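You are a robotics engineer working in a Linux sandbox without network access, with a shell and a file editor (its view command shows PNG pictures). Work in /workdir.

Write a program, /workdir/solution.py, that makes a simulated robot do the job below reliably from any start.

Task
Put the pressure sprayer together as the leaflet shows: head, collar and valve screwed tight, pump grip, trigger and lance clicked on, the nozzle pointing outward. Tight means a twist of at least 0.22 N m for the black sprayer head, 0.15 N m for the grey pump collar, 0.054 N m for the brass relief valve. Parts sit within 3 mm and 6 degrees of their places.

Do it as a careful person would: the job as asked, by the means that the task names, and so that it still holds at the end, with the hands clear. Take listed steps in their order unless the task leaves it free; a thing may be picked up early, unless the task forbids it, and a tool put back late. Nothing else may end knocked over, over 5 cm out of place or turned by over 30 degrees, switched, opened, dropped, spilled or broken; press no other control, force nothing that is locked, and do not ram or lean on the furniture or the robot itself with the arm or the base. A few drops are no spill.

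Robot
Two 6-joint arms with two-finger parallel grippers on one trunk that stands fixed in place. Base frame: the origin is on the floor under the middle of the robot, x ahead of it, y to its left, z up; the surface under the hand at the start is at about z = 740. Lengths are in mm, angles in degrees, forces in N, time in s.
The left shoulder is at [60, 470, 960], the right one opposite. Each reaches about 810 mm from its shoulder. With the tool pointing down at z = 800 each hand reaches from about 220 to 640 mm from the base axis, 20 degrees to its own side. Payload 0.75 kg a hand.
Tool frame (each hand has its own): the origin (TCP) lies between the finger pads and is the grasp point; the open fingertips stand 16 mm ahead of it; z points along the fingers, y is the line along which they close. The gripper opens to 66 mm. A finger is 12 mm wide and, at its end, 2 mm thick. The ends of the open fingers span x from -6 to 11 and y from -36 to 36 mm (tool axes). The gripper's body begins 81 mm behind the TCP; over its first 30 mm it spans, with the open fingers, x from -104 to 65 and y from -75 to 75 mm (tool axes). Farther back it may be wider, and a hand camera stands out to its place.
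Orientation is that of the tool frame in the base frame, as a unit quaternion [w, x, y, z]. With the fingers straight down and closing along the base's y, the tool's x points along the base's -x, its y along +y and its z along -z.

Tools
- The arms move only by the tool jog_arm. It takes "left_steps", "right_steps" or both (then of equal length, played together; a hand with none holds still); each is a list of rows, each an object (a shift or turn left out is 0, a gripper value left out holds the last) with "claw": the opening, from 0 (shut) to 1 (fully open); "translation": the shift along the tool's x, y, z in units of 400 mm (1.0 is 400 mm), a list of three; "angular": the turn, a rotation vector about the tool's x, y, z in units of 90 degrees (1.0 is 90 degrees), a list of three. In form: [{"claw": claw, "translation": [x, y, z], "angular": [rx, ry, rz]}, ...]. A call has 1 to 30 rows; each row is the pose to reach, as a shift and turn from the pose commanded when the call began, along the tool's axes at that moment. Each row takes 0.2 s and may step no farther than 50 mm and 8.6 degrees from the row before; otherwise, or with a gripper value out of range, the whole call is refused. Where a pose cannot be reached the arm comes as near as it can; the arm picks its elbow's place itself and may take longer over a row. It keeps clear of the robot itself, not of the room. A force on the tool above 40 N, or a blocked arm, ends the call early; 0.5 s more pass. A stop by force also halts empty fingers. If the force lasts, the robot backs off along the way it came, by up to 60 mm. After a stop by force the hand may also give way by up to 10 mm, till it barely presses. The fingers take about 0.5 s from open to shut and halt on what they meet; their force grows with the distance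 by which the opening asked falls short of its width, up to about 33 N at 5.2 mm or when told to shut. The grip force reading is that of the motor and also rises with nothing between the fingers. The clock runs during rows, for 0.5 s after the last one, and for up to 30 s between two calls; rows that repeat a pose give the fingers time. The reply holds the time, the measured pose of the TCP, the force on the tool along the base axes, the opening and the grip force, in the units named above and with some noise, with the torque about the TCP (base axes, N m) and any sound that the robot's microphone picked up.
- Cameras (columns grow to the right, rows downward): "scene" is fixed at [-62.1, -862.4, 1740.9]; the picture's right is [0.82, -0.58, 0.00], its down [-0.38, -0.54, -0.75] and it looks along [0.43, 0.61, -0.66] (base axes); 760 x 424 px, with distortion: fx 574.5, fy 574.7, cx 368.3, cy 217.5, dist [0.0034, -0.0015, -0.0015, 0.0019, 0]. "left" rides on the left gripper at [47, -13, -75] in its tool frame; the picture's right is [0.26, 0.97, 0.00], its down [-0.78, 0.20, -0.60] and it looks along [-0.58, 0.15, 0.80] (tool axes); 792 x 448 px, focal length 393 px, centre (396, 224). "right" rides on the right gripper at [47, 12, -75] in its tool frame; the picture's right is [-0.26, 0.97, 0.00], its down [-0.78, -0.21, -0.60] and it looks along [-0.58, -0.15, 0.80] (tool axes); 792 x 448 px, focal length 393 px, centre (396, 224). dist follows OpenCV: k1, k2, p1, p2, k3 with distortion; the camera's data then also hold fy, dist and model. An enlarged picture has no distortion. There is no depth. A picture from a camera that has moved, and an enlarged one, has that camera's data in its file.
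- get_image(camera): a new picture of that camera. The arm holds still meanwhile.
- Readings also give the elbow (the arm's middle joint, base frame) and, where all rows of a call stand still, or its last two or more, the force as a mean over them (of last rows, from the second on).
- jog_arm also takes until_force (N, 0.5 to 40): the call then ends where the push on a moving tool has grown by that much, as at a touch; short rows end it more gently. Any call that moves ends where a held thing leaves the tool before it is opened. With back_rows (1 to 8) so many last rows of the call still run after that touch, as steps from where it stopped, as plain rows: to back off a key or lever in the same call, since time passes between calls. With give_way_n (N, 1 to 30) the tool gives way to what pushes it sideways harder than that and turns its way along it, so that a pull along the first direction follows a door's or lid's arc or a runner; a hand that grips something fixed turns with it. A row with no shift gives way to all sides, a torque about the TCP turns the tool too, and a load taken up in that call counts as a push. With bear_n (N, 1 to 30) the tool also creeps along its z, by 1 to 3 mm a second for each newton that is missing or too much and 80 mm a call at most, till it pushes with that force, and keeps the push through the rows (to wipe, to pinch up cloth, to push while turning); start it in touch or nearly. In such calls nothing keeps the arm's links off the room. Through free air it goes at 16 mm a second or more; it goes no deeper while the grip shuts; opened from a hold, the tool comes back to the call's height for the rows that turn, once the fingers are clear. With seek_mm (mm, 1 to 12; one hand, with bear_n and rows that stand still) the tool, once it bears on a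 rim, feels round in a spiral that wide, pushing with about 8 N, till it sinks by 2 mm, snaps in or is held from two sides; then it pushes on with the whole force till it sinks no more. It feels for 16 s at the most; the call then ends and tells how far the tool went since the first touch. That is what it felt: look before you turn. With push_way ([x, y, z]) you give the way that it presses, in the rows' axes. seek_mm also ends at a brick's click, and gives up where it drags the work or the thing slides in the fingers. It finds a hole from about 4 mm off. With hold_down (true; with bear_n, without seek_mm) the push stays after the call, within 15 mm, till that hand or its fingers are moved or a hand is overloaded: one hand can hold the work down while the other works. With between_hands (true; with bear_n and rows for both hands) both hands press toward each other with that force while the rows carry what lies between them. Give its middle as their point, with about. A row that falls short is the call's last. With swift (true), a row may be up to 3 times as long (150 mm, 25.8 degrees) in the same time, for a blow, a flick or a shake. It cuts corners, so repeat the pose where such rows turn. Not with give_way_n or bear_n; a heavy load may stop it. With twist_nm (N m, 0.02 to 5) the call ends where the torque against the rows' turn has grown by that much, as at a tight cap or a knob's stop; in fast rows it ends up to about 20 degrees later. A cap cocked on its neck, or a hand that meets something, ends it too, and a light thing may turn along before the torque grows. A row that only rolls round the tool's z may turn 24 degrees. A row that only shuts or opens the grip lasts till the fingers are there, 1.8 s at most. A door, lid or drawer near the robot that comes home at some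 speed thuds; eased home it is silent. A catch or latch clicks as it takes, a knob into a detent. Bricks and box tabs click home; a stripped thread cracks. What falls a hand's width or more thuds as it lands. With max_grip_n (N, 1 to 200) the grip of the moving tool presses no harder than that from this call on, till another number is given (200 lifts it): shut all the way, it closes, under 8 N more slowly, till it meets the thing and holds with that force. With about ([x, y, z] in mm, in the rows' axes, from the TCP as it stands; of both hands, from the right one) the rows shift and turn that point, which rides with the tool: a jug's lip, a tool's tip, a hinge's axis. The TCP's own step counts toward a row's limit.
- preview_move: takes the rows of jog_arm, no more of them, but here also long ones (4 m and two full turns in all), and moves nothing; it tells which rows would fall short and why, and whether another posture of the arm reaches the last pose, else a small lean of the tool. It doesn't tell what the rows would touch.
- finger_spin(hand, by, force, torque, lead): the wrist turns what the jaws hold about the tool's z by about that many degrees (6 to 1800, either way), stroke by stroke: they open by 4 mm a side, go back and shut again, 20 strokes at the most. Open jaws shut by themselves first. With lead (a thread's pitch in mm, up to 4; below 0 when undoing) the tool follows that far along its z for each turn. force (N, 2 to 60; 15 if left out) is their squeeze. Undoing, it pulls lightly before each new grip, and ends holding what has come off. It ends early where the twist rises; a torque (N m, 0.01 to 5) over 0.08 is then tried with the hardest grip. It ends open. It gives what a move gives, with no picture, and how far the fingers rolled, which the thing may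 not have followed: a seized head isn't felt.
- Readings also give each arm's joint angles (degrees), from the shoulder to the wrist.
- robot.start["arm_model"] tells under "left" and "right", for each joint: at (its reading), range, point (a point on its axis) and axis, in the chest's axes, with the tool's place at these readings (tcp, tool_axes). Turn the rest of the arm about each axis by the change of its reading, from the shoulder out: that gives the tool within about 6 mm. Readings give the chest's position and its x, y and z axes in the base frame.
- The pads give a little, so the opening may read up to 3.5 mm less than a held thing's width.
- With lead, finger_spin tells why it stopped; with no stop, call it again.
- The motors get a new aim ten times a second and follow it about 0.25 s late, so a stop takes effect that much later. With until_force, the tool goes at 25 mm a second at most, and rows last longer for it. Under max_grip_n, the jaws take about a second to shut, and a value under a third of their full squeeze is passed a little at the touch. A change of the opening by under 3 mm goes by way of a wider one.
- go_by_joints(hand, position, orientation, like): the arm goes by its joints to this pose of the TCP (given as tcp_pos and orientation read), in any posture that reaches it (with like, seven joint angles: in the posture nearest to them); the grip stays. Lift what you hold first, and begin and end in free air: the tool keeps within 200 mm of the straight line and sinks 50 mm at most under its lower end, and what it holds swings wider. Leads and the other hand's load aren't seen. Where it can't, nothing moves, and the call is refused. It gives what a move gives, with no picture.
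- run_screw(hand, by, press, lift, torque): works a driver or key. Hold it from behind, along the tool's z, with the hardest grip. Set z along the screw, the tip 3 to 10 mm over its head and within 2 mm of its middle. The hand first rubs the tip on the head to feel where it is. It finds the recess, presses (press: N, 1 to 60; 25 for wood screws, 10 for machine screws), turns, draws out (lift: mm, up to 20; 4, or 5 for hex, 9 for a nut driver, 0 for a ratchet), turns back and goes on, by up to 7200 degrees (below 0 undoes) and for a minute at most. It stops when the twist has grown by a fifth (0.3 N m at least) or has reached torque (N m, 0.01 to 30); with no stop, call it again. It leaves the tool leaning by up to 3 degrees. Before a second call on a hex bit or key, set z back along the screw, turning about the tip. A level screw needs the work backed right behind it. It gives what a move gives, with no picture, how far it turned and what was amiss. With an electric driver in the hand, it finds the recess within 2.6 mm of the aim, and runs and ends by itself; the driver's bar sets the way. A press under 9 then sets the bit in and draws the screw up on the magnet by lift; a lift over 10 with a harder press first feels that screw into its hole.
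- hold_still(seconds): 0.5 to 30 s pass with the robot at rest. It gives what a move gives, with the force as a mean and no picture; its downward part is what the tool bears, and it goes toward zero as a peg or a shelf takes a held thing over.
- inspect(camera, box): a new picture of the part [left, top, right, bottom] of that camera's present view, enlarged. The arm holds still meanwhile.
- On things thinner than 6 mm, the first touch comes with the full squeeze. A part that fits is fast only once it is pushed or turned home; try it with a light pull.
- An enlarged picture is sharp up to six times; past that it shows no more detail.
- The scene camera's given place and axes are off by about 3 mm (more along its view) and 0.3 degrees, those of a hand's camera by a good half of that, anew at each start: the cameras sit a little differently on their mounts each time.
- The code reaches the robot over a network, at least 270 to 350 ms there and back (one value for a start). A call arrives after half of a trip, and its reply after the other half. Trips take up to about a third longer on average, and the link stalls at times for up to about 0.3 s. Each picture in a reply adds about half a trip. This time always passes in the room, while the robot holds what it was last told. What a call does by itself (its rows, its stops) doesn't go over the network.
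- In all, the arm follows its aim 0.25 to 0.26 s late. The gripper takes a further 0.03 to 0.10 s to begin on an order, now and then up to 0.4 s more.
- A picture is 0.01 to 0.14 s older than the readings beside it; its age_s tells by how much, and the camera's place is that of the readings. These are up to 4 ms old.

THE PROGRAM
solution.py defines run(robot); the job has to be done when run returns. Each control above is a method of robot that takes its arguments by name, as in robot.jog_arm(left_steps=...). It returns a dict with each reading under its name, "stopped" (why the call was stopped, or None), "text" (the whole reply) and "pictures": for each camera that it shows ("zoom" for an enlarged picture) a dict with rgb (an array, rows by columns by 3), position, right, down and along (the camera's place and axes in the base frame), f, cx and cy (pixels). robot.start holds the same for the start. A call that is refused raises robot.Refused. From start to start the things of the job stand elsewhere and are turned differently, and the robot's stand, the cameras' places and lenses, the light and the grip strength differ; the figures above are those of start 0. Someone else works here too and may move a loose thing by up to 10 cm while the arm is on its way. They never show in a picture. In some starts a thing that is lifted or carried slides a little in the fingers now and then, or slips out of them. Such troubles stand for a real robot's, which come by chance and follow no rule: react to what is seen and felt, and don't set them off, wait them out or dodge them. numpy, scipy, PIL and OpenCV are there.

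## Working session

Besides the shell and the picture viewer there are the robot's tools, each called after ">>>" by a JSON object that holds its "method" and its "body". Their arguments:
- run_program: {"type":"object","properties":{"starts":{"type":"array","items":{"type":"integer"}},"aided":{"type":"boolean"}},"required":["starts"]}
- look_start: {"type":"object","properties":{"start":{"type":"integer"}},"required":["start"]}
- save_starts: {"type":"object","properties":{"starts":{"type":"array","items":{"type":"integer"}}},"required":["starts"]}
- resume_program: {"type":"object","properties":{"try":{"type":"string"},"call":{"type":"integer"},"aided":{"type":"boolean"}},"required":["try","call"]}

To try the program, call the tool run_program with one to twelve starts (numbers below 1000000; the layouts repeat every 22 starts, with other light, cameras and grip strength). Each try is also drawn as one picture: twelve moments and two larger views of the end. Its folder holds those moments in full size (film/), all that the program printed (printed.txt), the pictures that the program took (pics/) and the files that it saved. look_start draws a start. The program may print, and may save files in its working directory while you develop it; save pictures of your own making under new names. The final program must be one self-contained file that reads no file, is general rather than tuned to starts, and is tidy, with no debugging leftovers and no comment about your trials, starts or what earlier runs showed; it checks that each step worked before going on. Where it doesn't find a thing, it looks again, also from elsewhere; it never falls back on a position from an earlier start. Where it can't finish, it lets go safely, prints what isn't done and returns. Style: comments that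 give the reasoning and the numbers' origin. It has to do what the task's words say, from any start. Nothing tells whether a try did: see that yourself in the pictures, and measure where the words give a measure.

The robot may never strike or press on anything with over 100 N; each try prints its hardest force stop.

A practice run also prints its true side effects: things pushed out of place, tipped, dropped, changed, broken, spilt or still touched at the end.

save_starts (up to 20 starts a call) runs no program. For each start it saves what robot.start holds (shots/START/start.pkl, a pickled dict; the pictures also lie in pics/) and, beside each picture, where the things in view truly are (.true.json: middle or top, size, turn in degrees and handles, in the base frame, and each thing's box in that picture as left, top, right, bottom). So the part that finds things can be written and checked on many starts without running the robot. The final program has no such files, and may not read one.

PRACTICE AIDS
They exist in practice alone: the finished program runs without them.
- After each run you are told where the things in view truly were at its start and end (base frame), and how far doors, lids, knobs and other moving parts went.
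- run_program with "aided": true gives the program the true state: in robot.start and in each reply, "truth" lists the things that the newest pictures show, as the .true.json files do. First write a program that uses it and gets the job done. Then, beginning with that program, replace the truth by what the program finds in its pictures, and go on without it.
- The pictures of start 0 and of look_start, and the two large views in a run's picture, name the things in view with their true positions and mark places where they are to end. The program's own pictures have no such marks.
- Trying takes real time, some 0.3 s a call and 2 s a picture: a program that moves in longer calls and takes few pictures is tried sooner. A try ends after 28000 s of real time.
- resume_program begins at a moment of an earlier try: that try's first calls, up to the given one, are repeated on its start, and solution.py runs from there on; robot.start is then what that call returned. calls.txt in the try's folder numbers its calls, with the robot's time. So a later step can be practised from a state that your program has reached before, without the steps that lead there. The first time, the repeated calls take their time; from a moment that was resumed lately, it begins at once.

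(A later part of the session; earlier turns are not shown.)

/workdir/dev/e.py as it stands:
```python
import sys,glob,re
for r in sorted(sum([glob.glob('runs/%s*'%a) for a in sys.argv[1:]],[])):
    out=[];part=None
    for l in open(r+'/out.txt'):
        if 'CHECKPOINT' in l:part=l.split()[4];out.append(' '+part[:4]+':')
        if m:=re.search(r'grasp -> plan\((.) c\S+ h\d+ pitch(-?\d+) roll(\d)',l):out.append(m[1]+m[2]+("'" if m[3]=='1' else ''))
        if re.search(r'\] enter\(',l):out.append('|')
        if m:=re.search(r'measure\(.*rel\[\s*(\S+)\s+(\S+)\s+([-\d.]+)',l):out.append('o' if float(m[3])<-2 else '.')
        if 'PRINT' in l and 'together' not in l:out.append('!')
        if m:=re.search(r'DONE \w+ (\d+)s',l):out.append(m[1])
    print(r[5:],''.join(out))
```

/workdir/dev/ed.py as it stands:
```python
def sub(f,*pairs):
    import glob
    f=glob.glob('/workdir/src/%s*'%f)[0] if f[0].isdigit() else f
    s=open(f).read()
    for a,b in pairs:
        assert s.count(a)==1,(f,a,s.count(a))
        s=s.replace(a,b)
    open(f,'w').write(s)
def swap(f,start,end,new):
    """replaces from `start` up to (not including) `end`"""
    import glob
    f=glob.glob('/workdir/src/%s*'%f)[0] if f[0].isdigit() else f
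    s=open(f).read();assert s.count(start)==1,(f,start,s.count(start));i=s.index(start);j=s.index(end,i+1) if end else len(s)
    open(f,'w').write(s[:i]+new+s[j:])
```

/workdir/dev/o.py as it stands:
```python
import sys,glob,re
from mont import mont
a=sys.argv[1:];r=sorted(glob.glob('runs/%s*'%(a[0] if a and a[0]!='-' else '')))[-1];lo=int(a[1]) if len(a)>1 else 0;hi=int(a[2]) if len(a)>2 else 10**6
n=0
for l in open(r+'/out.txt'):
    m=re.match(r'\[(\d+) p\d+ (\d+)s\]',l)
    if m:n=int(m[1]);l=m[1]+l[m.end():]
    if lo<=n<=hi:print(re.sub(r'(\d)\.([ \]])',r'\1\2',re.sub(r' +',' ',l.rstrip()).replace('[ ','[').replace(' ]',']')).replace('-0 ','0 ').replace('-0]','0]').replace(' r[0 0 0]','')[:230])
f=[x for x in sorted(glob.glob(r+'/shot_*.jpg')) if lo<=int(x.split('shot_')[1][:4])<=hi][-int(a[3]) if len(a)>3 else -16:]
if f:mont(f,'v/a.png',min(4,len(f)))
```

```bash
cd /workdir; ./py dev/e.py 040; grep -h "PRINT\|CRASH\|stopped\|thud\|pop" runs/040*/out.txt | grep -v "put together" | cut -c1-160 | head -60
```

```text
040_start110  flas:l60'71 stra:r35'|.o77 seal:l90...108 head:l80|.o|.o240 barr:l50|.o.o100 rod:r60|...o121 coll:r50|.o|...o242 grip:r70|...o114 valv:r70|.o508 trig:r80|.o65 lanc:r80|.....o232
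040_start111  flas:!!l60'155 stra:l90|.o50 seal:l90...94 head:l80|.o|.o275 barr:l60'|.o68 rod:r60|.o97 coll:l80|.o|.o234 grip:r70|.o78 valv:r70|...o549 trig:r50|.o!r80140 lanc:r90|.o144
040_start112  flas:r6068 stra:l90|.o59 seal:l90...103 head:r40'|.o|.o238 barr:l50|.o59 rod:r50|.o80 coll:r70|.o|.o208 grip:r60|.o69 valv:r70|...o495 trig:r80|.o89 lanc:r75|.o230
040_start114  flas:l60'90 stra:l70|.o74 seal:l90...109 head:l50|.o|.o233 barr:l60|.o67 rod:r60|.o70 coll:r70|.o|.o195 grip:r70|.o71 valv:r70|...o574 trig:r80|.o!r80!l80!l80!l80333 lanc:r80|.....o146
040_start115  flas:r6068 stra:l70'|.o79 seal:l70'...103 head:l60|.......o|.o326 barr:l60|.o93 rod:r50|.o82 coll:r60|...o|...o258 grip:r60|.o92 valv:l60'|.o388 trig:r60|.o132 lanc:r75|.o156
040_start117  flas:l60'98 stra:l70'|.o58 seal:l90...96 head:l70|.o|.o216 barr:l60|.o58 rod:r60|.o78 coll:l70|.o|.o227 grip:r45|.o61 valv:r90|.o486 trig:r70|.o185 lanc:r90|.o114
040_start121  flas:l6066 stra:l70|.o71 seal:l90...75 head:l80|.o|...o311 barr:l60|.o62 rod:r60|.o81 coll:l70|.o|.o205 grip:r70|.o93 valv:r60|.o428 trig:r80|.o66 lanc:r80|...o100
040_start126  flas:l6070 stra:l40'|.o56 seal:l90...113 head:l80|...o|.o354 barr:l60|.o77 rod:r60|.o70 coll:r60|.o|.o212 grip:r70|.o88 valv:r70|.o452 trig:r70|.o60 lanc:r90|.o!109
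040_start128  flas:l60'77 stra:l90|.o80 seal:l90...102 head:l60|...o|.o256 barr:l40'|.o57 rod:r60|.o80 coll:r70|.o|.o260 grip:r50|.o77 valv:r70|.o548 trig:r80|.o!r80138 lanc:r80|...o211
040_start129  flas:r60'66 stra:l90|.o76 seal:l90...92 head:l80|...o|.o272 barr:l40'|.o60 rod:r60|.o75 coll:r80|.o|.o293 grip:r70|.o72 valv:r70|.....o!1074 trig:r80|.o64 lanc:r85|.o116
040_start130  flas:r60'70 stra:l40'|.o61 seal:l90...104 head:l80|...o|.......o341 barr:l60|.o68 rod:r60|.o75 coll:r80|.o|.o185 grip:r80|.o77 valv:l70|.o458 trig:r50|.o95 lanc:r80|.o81
040_start131  flas:l60'88 stra:l90|.o53 seal:l80...88 head:l35'|.o|.o246 barr:l60'|.o55 rod:r50|.o61 coll:r70|.o|.o186 grip:r60|.o67 valv:l70|.o461 trig:r40|.o91 lanc:r75|.o143
[61 p402 128s] PRINT flask: the fingers shut to 52 mm on the flask, not to 42
[87 p443 172s] PRINT flask: the fingers shut to 52 mm on the flask, not to 42
[990 p2361 1766s] PRINT trigger: the trigger is not home
[978 p2194 1634s]   < jog_arm  heard: pop
[983 p2200 1640s] PRINT trigger: the trigger is not home
[1018 p2261 1700s]   < jog_arm  heard: pop
[1023 p2266 1706s] PRINT trigger: the trigger is not home
[1060 p2336 1772s] PRINT trigger: the trigger is not home
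[1097 p2399 1838s] PRINT trigger: the trigger is not home
[1122 p2433 1884s]   < jog_arm  heard: pop
[1226 p2595 2046s] CRASH Traceback (most recent call last):
[984 p2261 1728s] PRINT lance: the lance is not home
[929 p2319 1710s] PRINT trigger: the trigger is not home
[1256 p2524 1947s] PRINT valve: the valve doesn't get tight
```

```bash
cd /workdir && wc -l src/*.py && tail -40 runs/040_start114/out.txt
```

```text
   140 src/10_geometry.py
   200 src/20_solids.py
   109 src/25_parts.py
   286 src/30_arm.py
   240 src/40_camera.py
   148 src/50_fitting.py
   199 src/55_finding.py
   193 src/60_pilot.py
   136 src/65_grasps.py
   142 src/70_eyes.py
   137 src/75_hands.py
   173 src/80_sprayer.py
   222 src/85_screwing.py
   361 src/90_job.py
  2686 total
[1155 p2513 1962s] .fit() -> [lance] lance q0.61 d[0.6 0.3 0.8] r[ 0.9 -0.2  0.2] rl 
[1155 p2513 1962s] enter(R 182 head)
[1158 p2516 1966s] ..fit() -> [lance,head] lance q0.60 d[ 0.1 -0.   0.5] r[0.3 0.1 0. ] head q0.69 d[ 0.2 -1.3 -0.1] r[-0.   0.   0.3] rl 
[1158 p2516 1966s] .measure(R 182 head sides=2) ->  rel[0.1 0.4 7.1] tilt0.1 
[1182 p2535 1996s] .settle(R tries=25) -> 1.04 miss[-0.3 -0.   1. ] 0.4deg 
[1187 p2542 2000s] ..fit() -> [lance,head] lance q0.59 d[0.  0.2 0. ] r[ 0.3 -0.  -0.1] head q0.62 d[ 0.1  0.3 -0.3] r[ 0.   0.  -0.2] rl 
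[1187 p2542 2000s] .measure(R 182 head) ->  rel[0.8 0.8 0.4] tilt0.4 
[1192 p2548 2007s] ..watch(L 220 20 [lance]) ->  az-113 el12 d220 
[1193 p2549 2007s] ..fit() -> [lance,head] lance q0.59 d[-0.1 -0.3  0.1] r[-0.7  0.1 -0.2] head q0.68 d[-0.1 -0.2  0.1] r[-0.   0.   0.2] rll 
[1193 p2549 2007s] .measure(R 182 head sides=3) ->  rel[ 0.2 -0.2  5.3] tilt0.4 
[1197 p2553 2013s] .settle(R tries=25) -> 1.39 miss[ 0.2  0.1 -1.4] 0.6deg 
[1203 p2562 2018s] ..fit() -> [lance,head] lance q0.55 d[ 0.2  0.2 -0.1] r[ 0.3 -0.3  0.1] head q0.63 d[-0.3 -0.  -0.2] r[0. 0. 0.] rl 
[1203 p2562 2018s] .measure(R 182 head) ->  rel[-1.   0.2  0.5] tilt0.9 
[1208 p2568 2024s] ..watch(L 220 20 [lance]) ->  az-84 el11 d220 
[1209 p2569 2024s] ..fit() -> [lance,head] lance q0.54 d[-0.9 -0.3 -0.1] r[-0.6 -0.2 -0.7] head q0.65 d[ 0.  -0.   0.3] r[-0.  0.  0.] rll 
[1209 p2569 2024s] .measure(R 182 head sides=3) ->  rel[0.7 0.  5.4] tilt0.6 
[1213 p2573 2030s] .settle(R tries=25) -> 1.24 miss[0.2 0.  1.2] 0.8deg 
[1217 p2578 2032s] ..fit() -> [lance,head] lance q0.60 d[0.7 0.2 0. ] r[0.5 0.5 0.5] head q0.60 d[ 0.3  0.8 -0.4] r[ 0.   0.  -0.3] rl 
[1217 p2578 2032s] .measure(R 182 head) ->  rel[-0.4 -0.7 -3.3] tilt1.3 
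[1217 p2578 2032s] click(R)
[1218 p2579 2035s] .lower(R 2) ->  off[0.7 0.4 2.1] tilt0.3 yaw0 
[1219 p2582 2037s]   < jog_arm  heard: snap
[1222 p2589 2042s] .release(R relax=False)
[1226 p2595 2046s] .search(lance) -> True lance q0.65 d[ 1.3  3.  -2.9] r[-0.4 -0.8  1.6] lr 
[1226 p2595 2046s] .fit() -> [lance,head] lance q0.65 d[ 0.   0.3 -0. ] r[0.2 0.  0.1] head q0.60 d[ 0.8 -0.1  0.7] r[-0.  -0.   2.2] lr 
[1226 p2595 2046s] look_at(lance [L,R]) -> True off[ 1.   0.3 -1. ] tilt0.8 yaw-1 true [211.0, -31.0, 945.0] y-169 t0 
[1226 p2595 2046s] DONE lance 146s 93 calls cpu23
[1226 p2595 2046s] CRASH Traceback (most recent call last):
  File "solution.py", line 2868, in run
    try:_run(spy)
        ~~~~^^^^^
  File "solution.py", line 2681, in run
    job.run()
    ~~~~~~~^^
  File "solution.py", line 2354, in run
    self.do(part, first_attempt=1)
    ~~~~~~~^^^^^^^^^^^^^^^^^^^^^^^
TypeError: _do2() got an unexpected keyword argument 'first_attempt'

[1226 p2595 2046s] END cpu 270
```

```bash
cd /workdir && cat src/90_job.py
```

```text
# --------------------------------------------------------------------------------------
# The job
# --------------------------------------------------------------------------------------

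ATTEMPTS = 6        # for each part


class Job:
    """Goes through the leaflet's steps, and checks each before the next."""

    def __init__(self, robot):
        self.rig, self.world = Rig(robot), World()
        self.pilot = Pilot(self.rig, self.world)
        self.eyes = Eyes(self.rig, self.world, self.pilot)
        self.hands = Hands(self.rig, self.world, self.pilot, self.eyes)
        self.sprayer = Sprayer(self.world, self.eyes)
        self.yaw = 0.0          # how the part in hand is to arrive turned about its axis
        self.clicked = set()    # the parts whose catches were heard to take
        self.doubted = set()    # those of them that may have popped since

    def run(self):
        self.eyes.survey()
        for part in self.world.parts.values():
            self.do(part)
        if self.rig.link.pops:      # some catch let go during a later step, so each is pressed once more
            self.doubted = set(self.clicked)
            for part in [part for part in self.sprayer.fitted if part in self.doubted]:
                self.sprayer.fitted.remove(part)
                self.do(part, first_attempt=1)

    def do(self, part, first_attempt=0):
        for attempt in range(first_attempt, ATTEMPTS):
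            try:
                if attempt:
                    self.recover(part, regrasp=attempt % 2 == 0)
                return self.stand_flask() if part is self.sprayer.flask else self.fit_on(part)
            except Trouble as trouble:
                print(f"{part.name}: {trouble}")
        raise Lost(f"the {part.name} would not go on in {ATTEMPTS} attempts")

    def spot_cost(self, spots):
        """How badly these spots suit the work. Only before the board does an upright hand reach over the sprayer."""
        world, sprayer = self.world, self.sprayer
        near, far = np.sort([norm((spots - arm.shoulder)[:, :2]) for arm in self.rig.arms.values()], axis=0)
        return ((np.maximum(0, near - 490) / 25) ** 2 + np.maximum(0, far - 560) / 30 + abs(world.off_board(spots) - 80) / 60
                + np.clip(spots[:, 1], 0, 40) / 50      # the right hand has the higher work
                + np.maximum(0, 90 - TRUNK.distance(spots)) / 10
                + (np.maximum(0, 160 - world.clearance(spots, [sprayer.flask, *sprayer.fitted])) / 45) ** 3)

    def best_spot(self):
        spots = carry(self.world.board.local, list(itertools.product((-240, -255, -270), range(-300, 301, 10), [-BOARD_THICKNESS])))
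        return spots[self.spot_cost(spots).argmin()]

    def stand_flask(self):
        """Sets the flask on the table where the work is best done."""
        flask, place = self.sprayer.flask, shift(*self.best_spot())
        goals = [shift(z=30) @ place, place]
        if not flask.arm:
            self.yaw = self.hands.take(flask, goals).yaw
            self.hands.lift(flask.arm)
        arm = flask.arm
        self.eyes.look_in_hand(arm)
        self.choose_yaw(arm, goals)
        self.hands.put(arm, place @ spin(self.yaw))
        self.pilot.watch(self.rig.other(arm), ring(place, 30, [20, 80, 140]), 300, ignore=[flask])
        self.sprayer.locate([self.rig.other(arm), arm])

    def keep_in_reach(self):
        """Brings the flask back if someone has moved it to a bad spot."""
        sprayer = self.sprayer
        now, best = self.spot_cost(np.array([sprayer.frame()[:3, 3], self.best_spot()]))
        if now > best + 3.5 and not sprayer.holds(sprayer.head):
            with sprayer.as_one():
                self.do(sprayer.flask)
            if sprayer.fitted and not self.is_on_sprayer(sprayer.fitted[-1]):
                raise Lost(f"the {sprayer.fitted.pop().name} is no longer in the flask")

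    def fit_on(self, part):
        sprayer = self.sprayer
        if part.arm or not sprayer.holds(part) or not (part.name in ("seal", *THREADS) or self.is_home(part)):
            if not part.arm and not sprayer.holds(part):
                self.keep_in_reach()
            self.check(part, self.bring(part))
        if part.name == "seal":
            self.check(part, self.line_up(part))
        elif part.name in THREADS:
            Screwer(self, part).run()
        if not self.is_home(part):
            raise Trouble(f"the {part.name} is not home")
        sprayer.add(part)

    def check(self, part, arm):
        if not self.sprayer.look_at(part, [self.rig.other(arm), arm]):
            raise Trouble(f"the {part.name} is not seen in its place")

    def is_home(self, part):
        """The task allows 3 mm and 6 degrees; a little is kept for the error of measuring."""
        offset = self.sprayer.offset(part)
        angle = np.degrees(norm(turn_vector(offset[:3, :3]))) if part.name == "lance" else angle_between(offset[:3, 2], UP)
        top = UP * part.skin[:, 2].max() * (part.name != "lance")      # the foot of a tube is out of sight
        return norm(carry(offset, top) - top) < 2.8 and angle < 4.5 and (part in self.clicked - self.doubted or not STEPS[part.name].clicks)

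    def bring(self, part):
        """Takes the part, finds its way in, lowers or clicks it and lets go. Returns the arm."""
        step, sprayer = STEPS[part.name], self.sprayer
        inside = sprayer.holds(part)
        if step.aside and not part.arm and not inside:
            self.face(part)
        goals = self.goals(part)
        if not part.arm and inside:
            self.yaw = heading(sprayer.offset(part)[:3, 0]) * (part.name != "lance")
            self.hands.take(part, [goals[-1] @ spin(self.yaw)], any_yaw=False)
        elif not part.arm:
            self.yaw = self.hands.take(part, goals, any_yaw=part.name != "lance").yaw
            self.hands.lift(part.arm)
        arm = part.arm
        self.rig.link.latched = inside and part in self.clicked
        if not inside:
            self.hold_over(arm, goals)
            for height, base in step.mouths:
                (self.hook if part.name == "seal" else self.enter)(arm, height, self.world.parts[base])
        if step.clicks:
            self.click(arm)
            return arm
        if part.name != "seal":
            self.lower(arm, step.rest)
            if not sprayer.holds(part):
                raise Trouble(f"the {part.name} has left its way in")
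        self.hands.release(arm)
        return arm

    def goals(self, part):
        """The part's poses high over its place, and where it is let go."""
        step = STEPS[part.name]
        return [self.sprayer.place(part, height) for height in (step.mouths[0][0] + 35, step.seat + step.rest)]

    def face(self, part):
        """Turns the sprayer if the part's hole is hard to reach as it stands, or would be after a small turn."""
        @functools.cache
        def cost(angle):
            self.sprayer.turn(-angle)
            plans = plan_grasps(self.pilot, part, self.goals(part), part.turned)
            screwing = best_screwing(self.sprayer, part, self.rig.arms.values())[0] if part.name in THREADS else 0
            self.sprayer.turn(angle)
            return min(9, plans[0].cost + screwing) if plans else 9

        def cost_round(angle):
            return np.mean([cost((angle + by) % 360) for by in (-20, 0, 0, 20)])

        if cost_round(0) > 1.8:
            best = min(range(0, 340, 20), key=lambda angle: cost_round(angle) + angle / 1000)
            if cost_round(best) < cost_round(0) - 0.6:
                Screwer(self, self.world.parts["collar"]).turn_sprayer(best)

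    def choose_yaw(self, arm, goals):
        """Keeps the planned yaw if the part, as it now sits in the fingers, can arrive so; else the nearest."""
        part, grasp = arm.load, arriving(arm.load, inverse(arm.load.local))
        room = self.pilot.gauge(arm, (arm.width, arm.width + 8), [part], alone=True)
        for change in sorted(range(-180, 180, 10), key=abs) if part.name != "lance" else [0]:
            joints = [arm.joints_for(goal @ spin(self.yaw + change) @ grasp, 0.5) for goal in goals]
            if all(each is not None for each in joints) and room(joints[-1]) > -2.5:
                self.yaw += change
                return
        raise NoWay(f"the {part.name} can't be brought to its place as it is held")

    def tool_for(self, arm, height, base=None):
        """The tool's pose that has the held part at this height over its seat."""
        return self.sprayer.place(arm.load, height, base) @ spin(self.yaw) @ arriving(arm.load, inverse(arm.load.local))

    def height(self, arm, base=None):
        return arm.load.pose[2, 3] - self.sprayer.frame(base)[2, 3]

    def hold_over(self, arm, goals):
        """Carries the part over its place, has the other hand look from the side, and measures both."""
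        part, watcher = arm.load, self.rig.other(arm)
        mouth = STEPS[part.name].mouths[0][0]
        self.eyes.look_in_hand(arm)
        self.choose_yaw(arm, goals)
        self.pilot.travel(arm, self.tool_for(arm, mouth + 35))
        self.watch_mouth(arm, mouth)
        self.sprayer.locate([watcher, arm])
        self.eyes.look_in_hand(arm, [watcher])

    def watch_mouth(self, arm, height, anew=False):
        """The watching hand looks across the holding hand's line of sight; if `anew`, also across its own last."""
        watcher, mouth = self.rig.other(arm), self.sprayer.place(arm.load, height)
        unlike = [unit((mouth - each.camera_at(each.joints))[:3, 3]) for each in [arm] + [watcher] * anew]
        foot = arm.load.skin[arm.load.skin[:, 2] < 1]
        self.pilot.watch(watcher, ring(mouth, norm(foot).max() + 4, [2, 10, 20]), 220, 20, unlike, [arm.load])

    def measure(self, arm, height, base, sides=1):
        """Fits the held part and those that it is to meet in the same pictures, so that the arms' errors drop out.

        One picture tells the distance to some 3 mm only. So the watching hand looks from a second
        place if fewer than `sides` cameras see both parts.
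        """
        part, watcher = arm.load, self.rig.other(arm)
        points = np.vstack([carry(part.pose, part.skin[part.skin[:, 2] < 80]), ring(self.sprayer.place(part, height, base), 25, [-20])])
        views = self.eyes.views([arm, watcher], points)
        if sum(len(Sighting(view, base, self.world.things, 1.2).points) > 25 for view in views) < sides:
            self.watch_mouth(arm, height, anew=True)
            views += self.eyes.views([watcher], points)
        bases = [self.world.parts[name] for mouth, name in STEPS[part.name].mouths if mouth <= height]
        doubts = {each: doubt(each, 1.5 if each.name == "rod" else 0, [1.5, 1.5, 1], 1.5) for each in bases}
        if part not in self.eyes.fit(views, {part: doubt(part, 2, 1.5), **doubts}):
            self.eyes.look_in_hand(arm, [watcher])
        if base is self.sprayer.anchor:
            self.sprayer.align()

    def enter(self, arm, mouth, base):
        """Centres the part just over a mouth and sinks it; if it lands on the rim, lifts it and tries again."""
        part, step = arm.load, STEPS[arm.load.name]
        for attempt in range(6):
            if attempt:
                arm.relax()
                self.pilot.glide(arm, self.tool_for(arm, mouth + 8, base))      # friction takes up to 4 mm of a lift
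            elif abs(self.height(arm, base) - mouth - 3) > 3:
                self.pilot.glide(arm, self.tool_for(arm, mouth + 5, base))
            self.measure(arm, mouth, base, sides=3 if attempt else 2)
            arm.settle(self.tool_for(arm, mouth + 2, base), spread(1.8, np.array([step.play, step.play, 1.8])),
                       part.local[:3, 3], tries=25)
            goal = mouth - step.depth
            for _ in range(int((self.height(arm, base) - goal + 3) / 2.5) + 1):
                arm.sink(2.5)
                if self.height(arm, base) < goal or arm.touching:
                    break
            self.measure(arm, mouth, base)
            if self.height(arm, base) < goal + 1 and norm((part.pose - self.sprayer.place(part, mouth, base))[:2, 3]) < 3:
                return
        raise Trouble(f"the {part.name} keeps landing on the {base.name}")

    def hook(self, arm, mouth, strainer):
        """A finger is inside the seal, so it can't be lowered flat. Its far side is dipped over the
        strainer's collar and drawn up to it; let go, the near side falls into place."""
        seal = arm.load
        for beyond, rise, play in ((3, 9, 2.0), (2.5, 0, 1.2), (0.6, 0, 0.9)):
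            self.measure(arm, mouth, strainer)
            away = (self.sprayer.frame() @ spin(self.yaw))[:3, :3] @ far_side(inverse(seal.local))
            fingertip = carry(arriving(seal, inverse(seal.local)), (PAD_X, 0, 16))[2]      # it stays 2 mm over the collar
            target = shift(*away * beyond) @ self.tool_for(arm, mouth + rise + max(-1, 2 - fingertip), strainer)
            self.pilot.glide(arm, target)
            arm.settle(target, spread(3, play * np.array([1, 1, 1.4])), seal.local[:3, 3], tries=12)

    def line_up(self, seal):
        """The neck, the strainer's flange and the seal are equally wide. Fingers that shut on all three, once each
        way, bring them into line, and a seal that hangs on the collar drops. Returns the arm."""
        def pinch(roll):
            axes = tool_axes(heading(seal.pose[:3, 2]) + 90, 90, roll)      # at roll 0, along the seal's slope
            return pose(axes, carry(self.sprayer.frame(), UP * (STEPS["seal"].seat - 2))) @ shift(-PAD_X, 0, -10)

        ways = [(arm, rolls) for arm in self.rig.arms.values() for rolls in itertools.product((0, 180), (90, 270))]
        arm, rolls = min(ways, key=lambda way: sum(strain(way[0], pinch(roll)) for roll in way[1])
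                         + norm((way[0].tool - seal.pose)[:3, 3]) / 200)
        arm.opening = FULL_OPENING
        self.pilot.approach(arm, pinch(rolls[0]), 30)
        self.pilot.watch(self.rig.other(arm), ring(seal.pose, 25, [0, 10]), 220, 20, ignore=[seal])
        for roll, pace in zip(rolls, (0.3, 1.0)):
            self.pilot.glide(arm, pinch(roll), pace)
            if arm.settle(pinch(roll), spread(3, np.array([1.5, 1.5, 2]))) > 5:
                raise Trouble("the fingers are held up on their way round the seal")
            arm.set_fingers(48)
            arm.set_fingers(0, max_grip_n=15)
            Hands.open(arm, FULL_OPENING)
        self.pilot.back_off(arm)
        return arm

    def lower(self, arm, above_seat):
        """Leads the part down its axis until it is there or stops."""
        goal = STEPS[arm.load.name].seat + above_seat
        for _ in range(8):
            before = self.height(arm)
            if before < goal + 1.5:
                break
            self.pilot.glide(arm, self.tool_for(arm, max(before - 25, goal)), pace=0.2)
            if before - self.height(arm) < 0.3 * min(25, before - goal):
                break

    def click(self, arm):
        """Presses harder and harder until the catch is heard (at about 7 N), and lets go.

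        It snaps a millimetre short of home and pops out again if eased there. So one harder push
        follows, and a light one lasts while the fingers open.
        """
        part, link = arm.load, self.rig.link
        self.lower(arm, 2)
        joints, pops = arm.joints, link.pops
        for force in (5, 9, 13, 17, 21, 25):
            snapped = link.latched
            arm.follow([arm.pressing(joints, push(self.sprayer, part, force))], 0.15, rest=2)
            if snapped and force > 9:
                break
        arm.follow([arm.pressing(arm.joints, push(self.sprayer, part, 1.5))], 0.15, rest=1)
        self.hands.release(arm, relax=False)
        (self.clicked.add if link.latched else self.clicked.discard)(part)
        self.doubted.discard(part)
        link.pops = pops

    def recover(self, part, regrasp):
        """After trouble: frees the hands and finds out where the part is."""
        sprayer = self.sprayer
        self.rig.link.call("hold_still", seconds=1.5)       # what fell comes to rest
        for arm in self.rig.arms.values():
            arm.relax()
            if arm.load and arm.width < 1.0:
                part.local, part.arm, arm.load = part.pose, None, None
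            if not arm.load:
                Hands.open(arm, max(arm.opening, arm.width + 9))
                if not self.pilot.is_clear(arm):
                    self.pilot.back_off(arm)
            elif part is not sprayer.flask and sprayer.holds(part):
                self.hands.release(arm)
            elif self.pilot.gauge(arm, alone=True)(arm.joints) < 15:
                self.hands.lift(arm)
            arm.go(arm.joints - SAG)
        if part.arm and part is not sprayer.flask:
            self.pilot.watch(self.rig.other(part.arm), sprayer.outline(), 330, ignore=[sprayer.flask, *sprayer.fitted])
            sprayer.locate([self.rig.other(part.arm), part.arm])
        if part.arm and regrasp:
            self.hands.put_aside(part.arm)
        elif not part.arm and not (self.is_on_sprayer(part) or part.local is not None and self.eyes.confirm(part)):
            self.eyes.seek(part, None if part.local is None else part.centre)

    def is_on_sprayer(self, part):
        """If the part was last known up on the sprayer, both hands look for it there."""
        sprayer, (left, right) = self.sprayer, self.rig.arms.values()
        if part is sprayer.flask or part.local is None or part.centre[2] < TABLE_Z + 100:
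            return False
        mouth = sprayer.place(part, STEPS[part.name].mouths[-1][0])
        self.pilot.watch(left, ring(mouth, 20, [0, 15]), 260, ignore=[part])
        self.pilot.watch(right, ring(mouth, 20, [0, 15]), 260, unlike=[unit((mouth - left.tool)[:3, 3])], ignore=[part])
        sprayer.locate([left, right])
        return sprayer.look_at(part, [left, right])

    def finish(self):
        """Lets go safely and takes the hands clear."""
        for arm in self.rig.arms.values():
            with contextlib.suppress(Trouble):
                arm.relax()
                if arm.load and arm.load is not self.sprayer.flask and self.sprayer.holds(arm.load):
                    self.hands.release(arm)
                elif arm.load:
                    self.hands.lift(arm)
                    self.hands.put_aside(arm)
                elif self.world.board.local is not None and not self.pilot.is_clear(arm):
                    Hands.open(arm, max(arm.opening, arm.width + 9))
                    self.pilot.back_off(arm)
        for arm in self.rig.arms.values():
            with contextlib.suppress(Trouble):
                if self.world.board.local is not None:
                    self.pilot.park(arm)


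def run(robot):
    job = Job(robot)
    try:
        job.run()
        print("The sprayer is put together.")
    except (Trouble, Lost) as reason:
        missing = [name for name in STEPS if job.world.parts[name] not in job.sprayer.fitted]
        print(f"Stopped, because {reason}. Not done: {', '.join(missing)}.")
    job.finish()
```

```bash
cd /workdir && grep -n "_do2" -A8 dev/prod.py | head -40; cat dev/o.sh dev/g.sh; dev/g.sh 040_start114 925 1135 | cut -c1-200
```

```text
83:def _do2(s,part):
84-    checkpoint(part.name,s.rig,s.world,job_state(s));t0,n0,c0=_st['t'],_st['n'],time.process_time();_do(s,part)
85-    say('DONE',part.name,'%.0fs %d calls cpu%.0f'%(_st['t']-t0,_st['n']-n0,time.process_time()-c0))
86-    if part.name==STOP_AFTER:raise Enough()
87:Job.do=_do2
88-_run=run
89-def run(robot):
90-    spy=Spy(robot)
91-    if RESUME:
92-        S=pickle.load(open(glob.glob('/workdir/runs/%s*/cp_%s.pkl'%RESUME)[0],'rb'));spy.start=pickle.load(open(S['start'],'rb'));_st.update(n=S['n'],start=S['start'])
93-        def go(job):
94-            job_restore(job,S)
95-            if 'left_tcp_pos' in robot.start:job.rig.link.readings=robot.start
#!/bin/bash
# o.sh run [from [to]] : out.txt between these calls + montage of the last 20 shots in that range
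cd /workdir; ./py dev/o.py "$@"
#!/bin/bash
# g.sh RUN FROM TO : compact screwing log
cd /workdir; ./py dev/o.py $1 $2 $3 ${4:-8} | grep -E 'look\(|strokes|tighten|PRINT|locate|  ?<|!!|DONE' | sed -E 's/\.*locate\([^)]*\) -> \[([0-9.]+) (-?[0-9.]+) [0-9.]+\] (y-?[0-9]+) .*/L(\1 \2 \3)/; s/look\(\) -> (-?[0-9.]+) true \[[^]]*, ([0-9]+)\.0\] (y-?[0-9]+) (t[0-9]+)/G\1(z\2 \3 \4)/; s/strokes\(([0-9]+)[.0-9]* ?([0-9]*)\) -> /S\1x\2 /; s/tighten\(\) -> /T/' | awk '{ if ($2 ~ /^[LG]/) {$1=""; printf "%s", $0} else printf "\n%s", $0 }'; echo

927 T0.12 L(279.2 -17.6 y-174) G0.00(z925 y179 t0)
934 DONE valve 574s 364 calls cpu58 L(279.4 -17.7 y-174)
976 < jog_arm heard: snap
978 < jog_arm heard: pop
983 PRINT trigger: the trigger is not home L(280.6 -17.7 y-173)
1011 < jog_arm heard: snap
1018 < jog_arm heard: pop
1023 PRINT trigger: the trigger is not home L(279.1 -18.9 y-171)
1050 < jog_arm heard: snap
1060 PRINT trigger: the trigger is not home L(280.7 -20.3 y-173)
1097 PRINT trigger: the trigger is not home L(282.2 -20.7 y-173)
1122 < jog_arm heard: pop
1127 < jog_arm heard: snap
1133 DONE trigger 333s 199 calls cpu49
```

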